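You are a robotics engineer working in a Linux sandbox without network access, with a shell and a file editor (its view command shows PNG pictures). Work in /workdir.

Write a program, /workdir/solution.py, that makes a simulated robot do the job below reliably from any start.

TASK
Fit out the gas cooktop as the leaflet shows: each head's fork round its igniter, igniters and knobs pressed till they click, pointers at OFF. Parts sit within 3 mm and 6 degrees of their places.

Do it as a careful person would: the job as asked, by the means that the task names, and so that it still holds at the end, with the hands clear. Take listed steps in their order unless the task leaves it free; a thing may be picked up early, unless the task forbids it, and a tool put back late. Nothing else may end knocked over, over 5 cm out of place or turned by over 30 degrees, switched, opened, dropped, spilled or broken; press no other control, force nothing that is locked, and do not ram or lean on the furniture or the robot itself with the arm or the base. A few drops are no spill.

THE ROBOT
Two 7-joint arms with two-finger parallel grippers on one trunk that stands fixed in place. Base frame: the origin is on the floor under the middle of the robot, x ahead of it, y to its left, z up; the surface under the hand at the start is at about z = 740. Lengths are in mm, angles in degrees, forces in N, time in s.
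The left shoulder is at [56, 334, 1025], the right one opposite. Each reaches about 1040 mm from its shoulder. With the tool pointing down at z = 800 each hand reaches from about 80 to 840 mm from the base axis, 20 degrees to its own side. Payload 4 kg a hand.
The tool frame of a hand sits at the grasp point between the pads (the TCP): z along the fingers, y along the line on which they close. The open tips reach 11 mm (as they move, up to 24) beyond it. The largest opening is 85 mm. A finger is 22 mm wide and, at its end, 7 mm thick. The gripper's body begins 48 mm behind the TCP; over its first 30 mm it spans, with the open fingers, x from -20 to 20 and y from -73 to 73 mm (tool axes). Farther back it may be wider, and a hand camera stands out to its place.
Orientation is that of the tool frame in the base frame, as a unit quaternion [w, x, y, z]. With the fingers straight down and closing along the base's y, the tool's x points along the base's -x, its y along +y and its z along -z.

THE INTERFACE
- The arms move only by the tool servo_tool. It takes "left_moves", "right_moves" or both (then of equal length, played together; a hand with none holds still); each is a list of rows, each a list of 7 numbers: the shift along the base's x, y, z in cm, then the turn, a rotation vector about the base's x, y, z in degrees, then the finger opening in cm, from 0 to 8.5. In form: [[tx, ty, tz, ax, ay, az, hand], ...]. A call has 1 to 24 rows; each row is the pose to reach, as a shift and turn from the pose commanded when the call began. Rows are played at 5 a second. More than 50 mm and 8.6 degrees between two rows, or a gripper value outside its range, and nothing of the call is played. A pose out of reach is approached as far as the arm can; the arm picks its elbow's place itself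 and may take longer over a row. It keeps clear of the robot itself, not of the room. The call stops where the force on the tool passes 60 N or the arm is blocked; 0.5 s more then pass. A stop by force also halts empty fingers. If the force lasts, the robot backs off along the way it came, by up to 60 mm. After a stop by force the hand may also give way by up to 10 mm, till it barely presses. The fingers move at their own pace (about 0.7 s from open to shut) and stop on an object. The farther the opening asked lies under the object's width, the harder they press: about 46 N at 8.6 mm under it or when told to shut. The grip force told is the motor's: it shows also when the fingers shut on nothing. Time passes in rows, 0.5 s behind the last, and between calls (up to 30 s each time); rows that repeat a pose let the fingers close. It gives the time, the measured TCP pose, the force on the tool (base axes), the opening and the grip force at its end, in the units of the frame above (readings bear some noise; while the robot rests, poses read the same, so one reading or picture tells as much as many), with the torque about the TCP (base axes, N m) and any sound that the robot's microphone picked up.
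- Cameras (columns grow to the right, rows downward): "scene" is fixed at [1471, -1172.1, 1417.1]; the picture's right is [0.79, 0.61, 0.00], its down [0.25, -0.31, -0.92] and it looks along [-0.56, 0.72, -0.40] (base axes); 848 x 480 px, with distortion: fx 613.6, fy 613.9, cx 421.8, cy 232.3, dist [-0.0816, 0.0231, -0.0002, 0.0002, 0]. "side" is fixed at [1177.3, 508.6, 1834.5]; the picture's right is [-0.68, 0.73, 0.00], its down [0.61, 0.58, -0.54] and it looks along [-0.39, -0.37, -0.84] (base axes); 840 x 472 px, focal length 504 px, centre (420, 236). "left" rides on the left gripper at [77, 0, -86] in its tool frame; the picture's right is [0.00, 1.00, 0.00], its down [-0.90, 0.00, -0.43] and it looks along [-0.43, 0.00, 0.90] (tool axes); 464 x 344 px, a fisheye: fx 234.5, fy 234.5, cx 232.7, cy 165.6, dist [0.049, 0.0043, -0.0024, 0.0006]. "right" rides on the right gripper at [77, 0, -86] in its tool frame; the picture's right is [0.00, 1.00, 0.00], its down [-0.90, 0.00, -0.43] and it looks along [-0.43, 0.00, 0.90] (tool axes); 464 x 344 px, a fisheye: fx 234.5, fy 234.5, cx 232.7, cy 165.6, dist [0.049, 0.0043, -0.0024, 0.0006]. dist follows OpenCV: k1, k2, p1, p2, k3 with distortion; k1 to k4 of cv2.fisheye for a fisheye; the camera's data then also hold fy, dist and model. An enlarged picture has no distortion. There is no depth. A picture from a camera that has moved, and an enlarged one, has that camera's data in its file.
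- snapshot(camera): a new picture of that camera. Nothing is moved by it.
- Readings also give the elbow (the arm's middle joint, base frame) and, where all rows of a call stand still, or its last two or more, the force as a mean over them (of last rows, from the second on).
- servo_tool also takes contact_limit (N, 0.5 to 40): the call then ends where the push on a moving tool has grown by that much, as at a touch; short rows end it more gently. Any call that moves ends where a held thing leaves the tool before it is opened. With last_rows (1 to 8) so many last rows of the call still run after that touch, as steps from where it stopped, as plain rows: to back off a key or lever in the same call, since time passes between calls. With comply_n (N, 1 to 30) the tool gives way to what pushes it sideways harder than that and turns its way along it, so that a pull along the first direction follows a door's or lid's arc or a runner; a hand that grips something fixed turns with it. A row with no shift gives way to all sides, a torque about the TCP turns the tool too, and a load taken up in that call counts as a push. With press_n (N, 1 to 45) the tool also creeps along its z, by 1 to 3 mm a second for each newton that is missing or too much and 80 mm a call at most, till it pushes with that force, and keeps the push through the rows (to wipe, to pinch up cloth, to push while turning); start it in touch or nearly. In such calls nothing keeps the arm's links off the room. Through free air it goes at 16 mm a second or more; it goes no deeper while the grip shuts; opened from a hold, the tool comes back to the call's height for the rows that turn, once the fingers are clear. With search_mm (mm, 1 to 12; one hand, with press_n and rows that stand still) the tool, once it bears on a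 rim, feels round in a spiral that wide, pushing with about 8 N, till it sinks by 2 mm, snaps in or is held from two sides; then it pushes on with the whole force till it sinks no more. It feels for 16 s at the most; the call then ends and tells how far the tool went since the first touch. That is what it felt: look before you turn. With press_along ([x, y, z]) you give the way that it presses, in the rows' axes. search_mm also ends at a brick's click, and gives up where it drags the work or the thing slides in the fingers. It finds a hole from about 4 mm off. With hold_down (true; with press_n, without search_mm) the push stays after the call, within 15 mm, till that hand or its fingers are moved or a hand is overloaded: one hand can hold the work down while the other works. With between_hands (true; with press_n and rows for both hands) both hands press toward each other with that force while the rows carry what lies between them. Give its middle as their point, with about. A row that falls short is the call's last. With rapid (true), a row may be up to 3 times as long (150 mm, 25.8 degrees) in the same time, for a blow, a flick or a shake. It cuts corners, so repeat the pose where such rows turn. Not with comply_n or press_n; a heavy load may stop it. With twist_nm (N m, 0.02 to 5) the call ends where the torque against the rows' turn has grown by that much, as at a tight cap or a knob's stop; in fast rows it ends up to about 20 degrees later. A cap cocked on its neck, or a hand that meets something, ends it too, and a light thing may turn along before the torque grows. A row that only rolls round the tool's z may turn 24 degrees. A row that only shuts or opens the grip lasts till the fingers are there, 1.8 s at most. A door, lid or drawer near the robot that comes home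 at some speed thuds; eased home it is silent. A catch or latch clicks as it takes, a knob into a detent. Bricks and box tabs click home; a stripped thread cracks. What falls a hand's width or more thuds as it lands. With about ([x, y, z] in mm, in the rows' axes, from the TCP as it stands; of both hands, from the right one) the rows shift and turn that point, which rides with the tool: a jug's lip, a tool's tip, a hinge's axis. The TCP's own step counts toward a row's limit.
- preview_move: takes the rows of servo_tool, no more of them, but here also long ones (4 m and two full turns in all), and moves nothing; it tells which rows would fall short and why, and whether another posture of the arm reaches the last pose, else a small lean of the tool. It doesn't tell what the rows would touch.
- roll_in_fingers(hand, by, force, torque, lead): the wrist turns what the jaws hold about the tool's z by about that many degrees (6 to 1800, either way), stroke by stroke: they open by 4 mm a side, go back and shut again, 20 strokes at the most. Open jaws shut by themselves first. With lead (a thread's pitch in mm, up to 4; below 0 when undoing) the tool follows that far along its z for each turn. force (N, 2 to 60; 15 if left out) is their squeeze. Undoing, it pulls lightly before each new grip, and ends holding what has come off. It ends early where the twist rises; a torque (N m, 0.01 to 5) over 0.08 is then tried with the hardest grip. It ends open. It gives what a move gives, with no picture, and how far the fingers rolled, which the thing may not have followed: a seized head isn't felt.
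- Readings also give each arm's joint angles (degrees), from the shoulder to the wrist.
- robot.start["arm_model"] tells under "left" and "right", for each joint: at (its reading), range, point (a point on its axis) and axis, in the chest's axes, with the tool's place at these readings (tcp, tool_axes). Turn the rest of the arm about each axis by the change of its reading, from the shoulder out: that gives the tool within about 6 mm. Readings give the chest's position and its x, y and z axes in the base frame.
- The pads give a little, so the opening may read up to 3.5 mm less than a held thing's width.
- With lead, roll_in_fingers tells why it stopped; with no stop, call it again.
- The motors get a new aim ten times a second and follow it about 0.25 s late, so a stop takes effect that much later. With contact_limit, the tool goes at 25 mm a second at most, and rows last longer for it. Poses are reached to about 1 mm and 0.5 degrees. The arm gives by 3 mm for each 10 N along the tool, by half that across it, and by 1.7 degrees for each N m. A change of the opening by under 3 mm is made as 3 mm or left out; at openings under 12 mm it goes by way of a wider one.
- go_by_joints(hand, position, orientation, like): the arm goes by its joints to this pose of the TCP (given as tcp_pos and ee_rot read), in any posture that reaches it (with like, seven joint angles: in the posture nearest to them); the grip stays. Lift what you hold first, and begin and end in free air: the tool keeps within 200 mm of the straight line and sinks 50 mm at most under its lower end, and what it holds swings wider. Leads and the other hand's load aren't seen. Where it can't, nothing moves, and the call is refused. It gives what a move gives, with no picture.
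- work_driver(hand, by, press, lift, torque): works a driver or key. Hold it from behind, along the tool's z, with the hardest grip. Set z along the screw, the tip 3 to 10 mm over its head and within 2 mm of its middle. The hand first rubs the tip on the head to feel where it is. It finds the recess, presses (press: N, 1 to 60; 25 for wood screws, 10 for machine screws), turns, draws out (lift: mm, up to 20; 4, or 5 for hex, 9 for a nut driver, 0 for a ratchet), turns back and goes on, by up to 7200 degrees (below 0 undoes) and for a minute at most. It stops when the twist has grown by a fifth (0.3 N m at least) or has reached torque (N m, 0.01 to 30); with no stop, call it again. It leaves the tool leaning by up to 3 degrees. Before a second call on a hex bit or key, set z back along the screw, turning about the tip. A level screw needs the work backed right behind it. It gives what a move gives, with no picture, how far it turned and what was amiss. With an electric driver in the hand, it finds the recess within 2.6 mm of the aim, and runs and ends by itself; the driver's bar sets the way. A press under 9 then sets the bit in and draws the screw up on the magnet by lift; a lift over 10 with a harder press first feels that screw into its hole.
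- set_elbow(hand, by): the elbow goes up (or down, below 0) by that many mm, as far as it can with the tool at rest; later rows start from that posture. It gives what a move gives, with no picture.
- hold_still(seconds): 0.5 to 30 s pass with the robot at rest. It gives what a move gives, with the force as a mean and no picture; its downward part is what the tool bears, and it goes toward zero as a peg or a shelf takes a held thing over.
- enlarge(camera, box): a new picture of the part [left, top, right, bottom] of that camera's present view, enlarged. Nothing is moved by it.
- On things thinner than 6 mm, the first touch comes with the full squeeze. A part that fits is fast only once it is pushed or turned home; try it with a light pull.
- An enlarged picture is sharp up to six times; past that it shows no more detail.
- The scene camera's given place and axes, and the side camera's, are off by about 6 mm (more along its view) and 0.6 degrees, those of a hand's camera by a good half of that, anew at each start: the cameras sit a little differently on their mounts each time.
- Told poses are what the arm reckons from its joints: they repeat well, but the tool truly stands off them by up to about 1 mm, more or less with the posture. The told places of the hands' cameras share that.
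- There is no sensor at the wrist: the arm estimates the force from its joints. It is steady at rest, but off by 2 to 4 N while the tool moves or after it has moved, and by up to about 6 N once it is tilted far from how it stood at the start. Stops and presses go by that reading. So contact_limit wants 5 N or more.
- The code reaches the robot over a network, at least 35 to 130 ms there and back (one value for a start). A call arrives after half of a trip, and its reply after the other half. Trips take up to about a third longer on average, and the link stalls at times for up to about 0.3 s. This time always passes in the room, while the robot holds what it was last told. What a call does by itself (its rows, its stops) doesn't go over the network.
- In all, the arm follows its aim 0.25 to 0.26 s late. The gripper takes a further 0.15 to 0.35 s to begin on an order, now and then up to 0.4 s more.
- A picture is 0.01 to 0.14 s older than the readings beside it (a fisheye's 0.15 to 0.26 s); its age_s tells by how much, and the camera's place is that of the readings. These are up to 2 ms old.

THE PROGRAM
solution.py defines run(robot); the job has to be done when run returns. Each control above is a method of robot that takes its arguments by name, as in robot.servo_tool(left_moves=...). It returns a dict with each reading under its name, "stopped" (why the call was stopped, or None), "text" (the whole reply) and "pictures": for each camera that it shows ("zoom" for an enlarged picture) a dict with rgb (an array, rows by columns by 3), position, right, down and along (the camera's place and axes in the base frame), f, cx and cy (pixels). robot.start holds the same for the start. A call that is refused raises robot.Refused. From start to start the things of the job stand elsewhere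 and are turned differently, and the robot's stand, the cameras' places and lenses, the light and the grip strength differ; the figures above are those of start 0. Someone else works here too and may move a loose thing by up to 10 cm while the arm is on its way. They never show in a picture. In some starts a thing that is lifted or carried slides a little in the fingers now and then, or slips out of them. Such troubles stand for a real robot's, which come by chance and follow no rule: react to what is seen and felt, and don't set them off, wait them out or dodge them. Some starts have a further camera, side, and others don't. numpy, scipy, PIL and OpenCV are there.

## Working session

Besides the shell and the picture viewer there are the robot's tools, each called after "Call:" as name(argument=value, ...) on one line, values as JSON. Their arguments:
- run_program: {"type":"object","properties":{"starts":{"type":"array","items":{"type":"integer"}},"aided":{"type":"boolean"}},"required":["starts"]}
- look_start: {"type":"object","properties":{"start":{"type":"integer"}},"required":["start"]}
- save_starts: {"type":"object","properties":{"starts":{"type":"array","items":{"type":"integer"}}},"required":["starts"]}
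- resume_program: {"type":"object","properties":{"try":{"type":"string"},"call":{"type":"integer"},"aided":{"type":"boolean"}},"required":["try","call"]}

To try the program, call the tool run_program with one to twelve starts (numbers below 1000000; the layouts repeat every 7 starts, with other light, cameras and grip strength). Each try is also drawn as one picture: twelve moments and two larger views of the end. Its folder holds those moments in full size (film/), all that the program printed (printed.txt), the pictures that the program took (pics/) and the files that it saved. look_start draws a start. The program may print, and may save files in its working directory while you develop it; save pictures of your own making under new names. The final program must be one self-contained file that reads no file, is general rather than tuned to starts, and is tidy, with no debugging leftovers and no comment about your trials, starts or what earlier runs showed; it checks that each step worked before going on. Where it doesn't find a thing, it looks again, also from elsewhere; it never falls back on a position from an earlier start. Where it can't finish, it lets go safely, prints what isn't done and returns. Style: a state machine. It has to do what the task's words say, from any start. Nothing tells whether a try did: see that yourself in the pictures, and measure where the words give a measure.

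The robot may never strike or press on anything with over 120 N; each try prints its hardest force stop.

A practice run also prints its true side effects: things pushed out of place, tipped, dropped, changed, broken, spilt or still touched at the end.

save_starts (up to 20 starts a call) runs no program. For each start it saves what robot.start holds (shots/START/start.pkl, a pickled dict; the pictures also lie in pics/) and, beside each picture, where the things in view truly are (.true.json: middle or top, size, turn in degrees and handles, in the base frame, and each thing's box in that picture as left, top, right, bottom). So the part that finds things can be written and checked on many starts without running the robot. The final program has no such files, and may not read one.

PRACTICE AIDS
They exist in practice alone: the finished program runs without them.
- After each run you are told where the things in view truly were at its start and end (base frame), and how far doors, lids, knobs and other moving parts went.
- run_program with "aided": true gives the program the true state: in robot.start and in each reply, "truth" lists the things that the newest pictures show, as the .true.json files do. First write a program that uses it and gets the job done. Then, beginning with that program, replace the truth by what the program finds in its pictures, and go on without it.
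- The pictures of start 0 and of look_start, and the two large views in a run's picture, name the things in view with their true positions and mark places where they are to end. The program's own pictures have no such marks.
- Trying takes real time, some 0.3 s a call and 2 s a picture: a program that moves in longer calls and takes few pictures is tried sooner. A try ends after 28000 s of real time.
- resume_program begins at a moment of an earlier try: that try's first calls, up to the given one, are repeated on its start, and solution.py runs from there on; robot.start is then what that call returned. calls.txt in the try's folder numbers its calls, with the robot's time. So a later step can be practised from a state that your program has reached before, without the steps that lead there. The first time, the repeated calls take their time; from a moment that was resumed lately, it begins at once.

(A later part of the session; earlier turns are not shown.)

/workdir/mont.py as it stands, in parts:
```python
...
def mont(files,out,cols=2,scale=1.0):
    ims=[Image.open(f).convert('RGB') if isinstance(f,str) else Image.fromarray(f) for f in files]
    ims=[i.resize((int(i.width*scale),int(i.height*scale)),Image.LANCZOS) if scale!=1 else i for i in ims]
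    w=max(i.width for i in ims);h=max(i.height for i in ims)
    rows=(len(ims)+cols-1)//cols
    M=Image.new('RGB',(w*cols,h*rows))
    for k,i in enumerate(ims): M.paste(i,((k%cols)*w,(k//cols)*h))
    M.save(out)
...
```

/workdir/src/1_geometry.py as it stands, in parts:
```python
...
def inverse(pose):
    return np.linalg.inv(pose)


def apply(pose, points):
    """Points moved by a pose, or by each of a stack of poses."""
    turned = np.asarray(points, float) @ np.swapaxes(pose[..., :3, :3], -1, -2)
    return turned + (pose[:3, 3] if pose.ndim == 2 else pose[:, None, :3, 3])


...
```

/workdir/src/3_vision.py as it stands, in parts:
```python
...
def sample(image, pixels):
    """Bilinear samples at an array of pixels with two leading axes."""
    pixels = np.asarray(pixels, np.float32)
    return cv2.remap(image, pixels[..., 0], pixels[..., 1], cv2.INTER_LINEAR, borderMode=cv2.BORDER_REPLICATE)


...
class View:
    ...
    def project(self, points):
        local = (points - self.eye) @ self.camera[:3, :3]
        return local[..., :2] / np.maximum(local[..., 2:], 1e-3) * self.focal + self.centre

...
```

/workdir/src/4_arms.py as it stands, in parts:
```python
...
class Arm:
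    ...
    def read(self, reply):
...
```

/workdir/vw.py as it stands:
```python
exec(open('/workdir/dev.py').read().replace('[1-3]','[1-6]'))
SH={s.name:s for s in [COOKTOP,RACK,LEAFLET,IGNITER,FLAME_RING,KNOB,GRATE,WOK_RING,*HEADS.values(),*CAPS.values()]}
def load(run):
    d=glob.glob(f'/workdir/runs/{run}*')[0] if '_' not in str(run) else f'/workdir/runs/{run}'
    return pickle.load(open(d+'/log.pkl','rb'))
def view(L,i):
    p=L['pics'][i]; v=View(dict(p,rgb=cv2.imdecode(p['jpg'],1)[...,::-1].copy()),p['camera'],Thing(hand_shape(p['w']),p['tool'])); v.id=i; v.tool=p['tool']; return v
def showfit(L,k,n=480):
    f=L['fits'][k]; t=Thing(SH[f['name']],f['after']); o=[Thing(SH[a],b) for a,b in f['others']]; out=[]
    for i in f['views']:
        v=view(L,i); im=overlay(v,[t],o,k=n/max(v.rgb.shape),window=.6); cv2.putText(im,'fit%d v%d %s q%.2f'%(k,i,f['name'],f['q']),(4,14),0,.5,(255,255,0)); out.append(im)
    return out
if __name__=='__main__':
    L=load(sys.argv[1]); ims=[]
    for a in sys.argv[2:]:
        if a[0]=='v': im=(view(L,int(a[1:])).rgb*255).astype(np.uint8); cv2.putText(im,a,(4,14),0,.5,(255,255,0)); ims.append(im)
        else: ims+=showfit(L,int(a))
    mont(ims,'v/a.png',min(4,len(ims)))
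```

View /workdir/v/a.png

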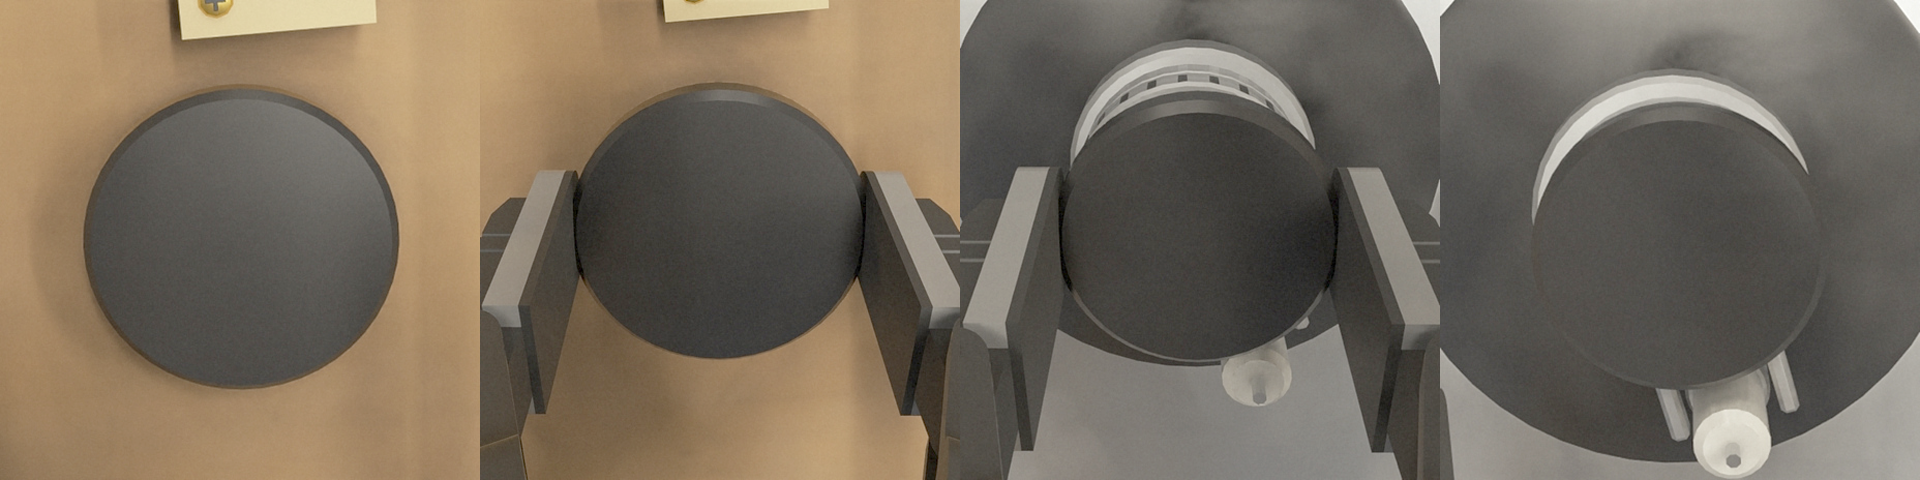

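```bash
cd /workdir && python3 - <<'EOF'
exec(open('vw.py').read().split("if __name__")[0])
L=load('009')
rows=[]
for k in (83,84,89,95,96,101,102,105):
    f=L['fits'][k]; v=view(L,f['views'][0]); sh=SH[f['name']]; r=sh.size
    P=f['after']; e=apply(inverse(P),v.eye); a0=np.arctan2(e[1],e[0])
    # unwrap: rows = radius on plane z=11.4, columns = angle
    ang=a0+np.radians(np.arange(-180,180,.5)); rad=np.arange(r-4,r+4,.1)
    pts=np.stack([rad[:,None]*np.cos(ang),rad[:,None]*np.sin(ang),11.4+0*rad[:,None]*ang],-1)
    im=sample(v.rgb,v.project(apply(P,pts.reshape(-1,3)).reshape(pts.shape)))
    im=np.clip(im/np.percentile(im,70),0,1)**.7
    im=cv2.resize((im*255).astype(np.uint8),None,fx=2,fy=1.5)
    for rr in (r-1.5,r,r+2): 
        y=int((rr-(r-4))*15); im[y,::12]=(255,0,0)
    tan=(np.hypot(*e[:2])-r)/(e[2]-11.4)
    cv2.putText(im,'fit%d tan%.2f'%(k,tan),(4,14),0,.5,(255,255,0)); rows.append(im)
mont(rows,'v/a.png',1)
EOF
```

```text
(no output)
```

View /workdir/v/a.png

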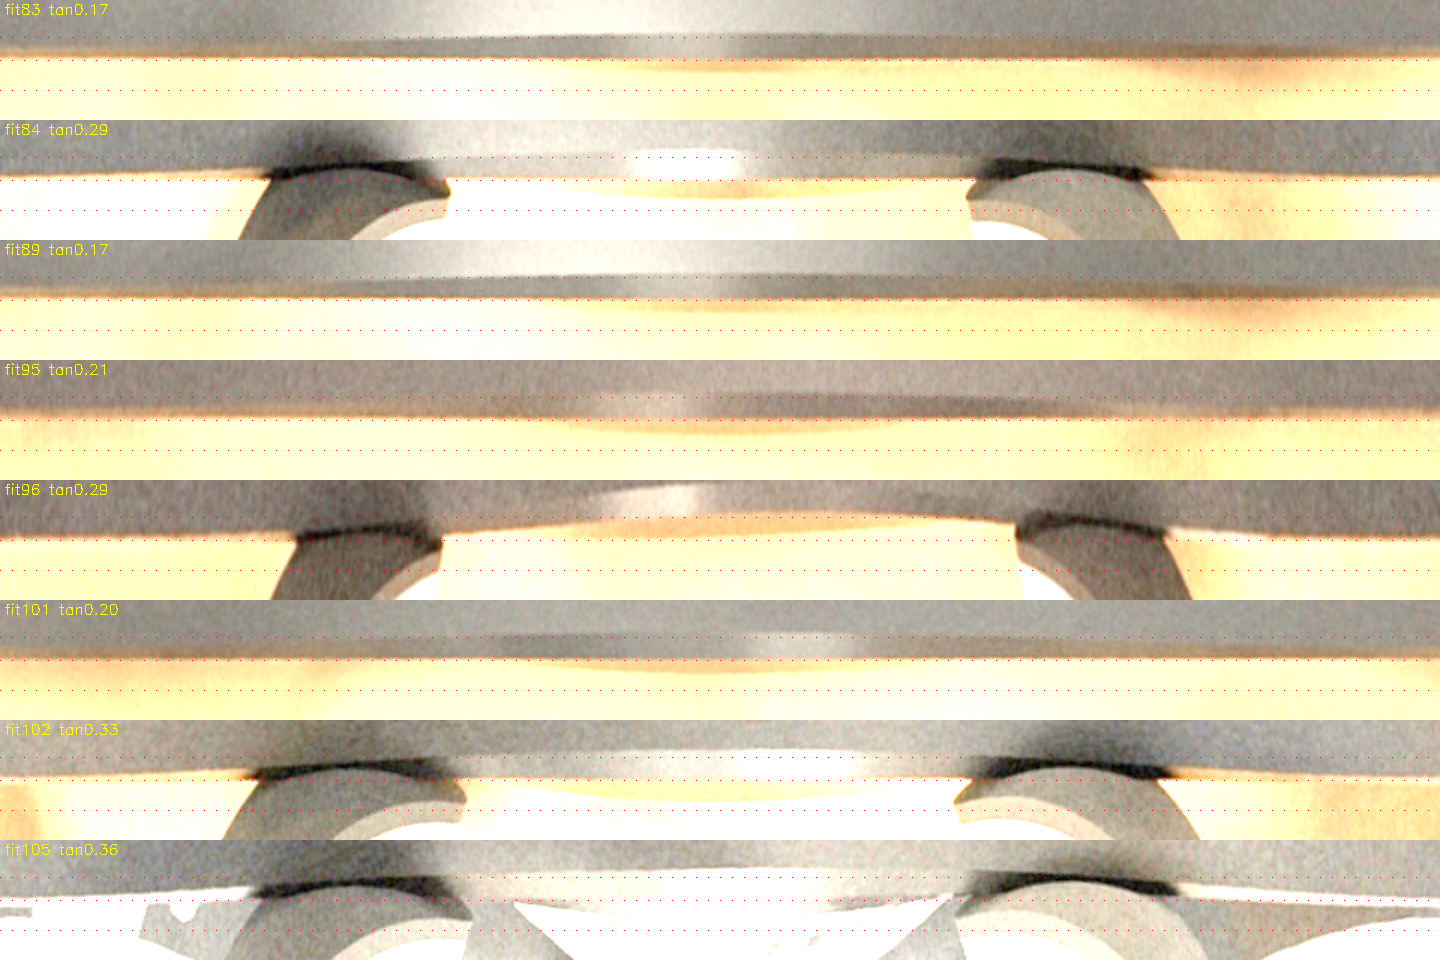

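```bash
cd /workdir && grep -E "^APPROACH|  held" runs/009_start0/log.txt | sed -e 's/APPROACH t=[0-9]* real=[0-9]*//' | awk '/held/{printf "%s", substr($0,16); next}{printf "\n%s", substr($0,1,26)}' | tr -s ' ' | cut -c1-200; python3 - <<'EOF'
exec(open('vw.py').read().split("if __name__")[0])
L=load('009')
ims=[]
for i,p in enumerate(L['pics']):
    if p['state']=='find_cooktop':
        im=(view(L,i).rgb*255).astype(np.uint8); im=cv2.resize(im,None,fx=400/max(im.shape),fy=400/max(im.shape),interpolation=cv2.INTER_AREA); ims.append(im)
mont(ims,'v/a.png',4)
EOF
```

```text
 small igniter igniter lef [ 0.63 -0.08 1.76 -0.23 -0.18 0.31] [ 0.64 -0.1 1.94 -0.17 -0.03 0.31] [ 0.66 -0.13 1.92 -0.21 -0.09 0.31]
 medium igniter igniter le [ 0.28 0.04 0.91 0.29 -0.56 -0.14] [ 0.45 0.09 1.28 0.43 -0.56 -0.14] [ 0.49 0.12 1.3 0.43 -0.59 -0.14]
 large igniter igniter lef [ 1.23 -0.08 1.04 0.25 -0.69 -0.26] [ 1.3 -0.05 1.31 0.26 -0.51 -0.26] [ 1.34 0.05 1.17 0.41 -0.72 -0.26]
 medium head medium head r [-0.1 0.14 -0.43 0.14 -0.13 0.25] [-0.14 0.19 -0.49 0.36 0.07 0.85] [-0.03 0.02 -0. 0.1 -0.05 0.58]
 large head large head rig [ 0.01 0.05 -0.82 0.15 -0.17 -0.1 ] [-0.08 0.11 -0.95 0.29 0.28 -0.1 ] [ 0.1 -0.06 -0.54 -0.17 -0.13 -0.22]
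 small head small head rig [-0.13 -0.41 -1.04 -0.06 0.23 0.45] [-0.12 -0.45 -1.3 -0.29 0.19 0.62] [-0.1 -0.37 -0.86 0.13 0.13 0.7 ]
 flame ring flame ring lef [ 0.37 -0.49 0.96 -0.51 0.21 0.04] [ 0.15 -0.16 -2.57 1.21 1.05 0.03] [-0.04 -0. -2.88 1.63 1.45 0.03]
 medium cap medium cap lef [-0.06 -0.17 0.44 -0.31 0. -0.04]e [-0.06 -0.17 0.44 -0.31 0. -0.04]
 medium cap medium cap lef [-0.11 -0.58 0.24 -0.44 0.17 -0.05] [ 0.09 -2.4 -0.39 0.37 1.48 -0.03] [ 0.19 -2.54 -0.07 0. 2.2 -0.02]
 large cap large cap right [ 0.81 -1.49 -0.97 1.26 1.33 0.1 ] [ 0.82 -1.3 -1.16 1.15 1.85 0.12] [ 0.83 -1.47 -0.94 1.1 1.6 0.11]
 small cap small cap left [-0.7 -0.66 0.82 -0.35 0.61 -0.28] [-0.69 -0.69 0.96 -0.23 0.66 -0.28] [-1.26 -1.41 2.15 -1.14 1.86 -0.29]
 small knob knob left cost [-0.59 -1.38 0.57 -0.43 -0.14 -1.33] [-0.61 -1.36 0.62 -0.37 -0.07 -1.42] [-0.64 -1.36 0.62 -0.35 -0. -1.41]
 relay knob left cost 4.9 [ 0.17 -0.93 1.41 -0.42 0.16 -6.79] [ 0.21 -0.96 1.77 -0.37 -0.21 -8.74] [ 0.24 -0.95 1.79 -0.33 -0.28 -9. ]
 medium knob knob right co [-0.18 0.22 1.09 -0.22 0.19 0.73] [-0.18 0.25 0.86 -0.24 0.1 1.56] [-0.15 0.24 1. -0.14 -0.08 7.48] [-0.17 0.23 0.93 -0.2 0.1 8.64]
 relay knob left cost 5.8 [ 0.13 -1.19 1.76 0.11 -0.28 -0.11] [ 0.2 -1.25 1.68 -0.02 -0.34 -0.09] [ 0.2 -1.27 1.8 -0.08 -0.42 -0.12]
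 large knob knob right cos [-0.23 0.3 0.17 0.1 0.08 6.53] [-0.26 0.33 -0.09 0.04 0.4 8.05] [-0.26 0.32 -0.07 -0. 0.44 8.26]
 large grate grate right c [ 0.1 -0.79 -0.42 -0.08 -0.27 -0.11] [ 0.06 -0.67 -0.46 -0.07 -0.25 -0.11] [ 0.01 -0.56 -0.41 -0.03 -0.23 -0.13]
 small grate grate left co [ 0.96 0.03 -0.03 -0.01 -0.1 0.12] [ 0.92 0.01 -0.08 0.02 -0.09 0.06] [ 0.91 -0.01 -0.07 -0.02 -0.08 0.05]
 medium grate grate right [-0.64 0.11 -0.58 0.13 0.13 -0.1 ] [-0.53 0.05 -0.58 0.02 0.1 -0.13] [-0.55 0.06 -0.71 0.02 -0.04 -0.14]
 wok ring wok ring left co [-0.93 -0.22 1.37 -0.24 0.63 -0.41] [-0.77 -0.23 1.37 -0.23 0.76 -0.6 ] [-0.72 -0.25 1.41 -0.41 0.7 -0.79]
```

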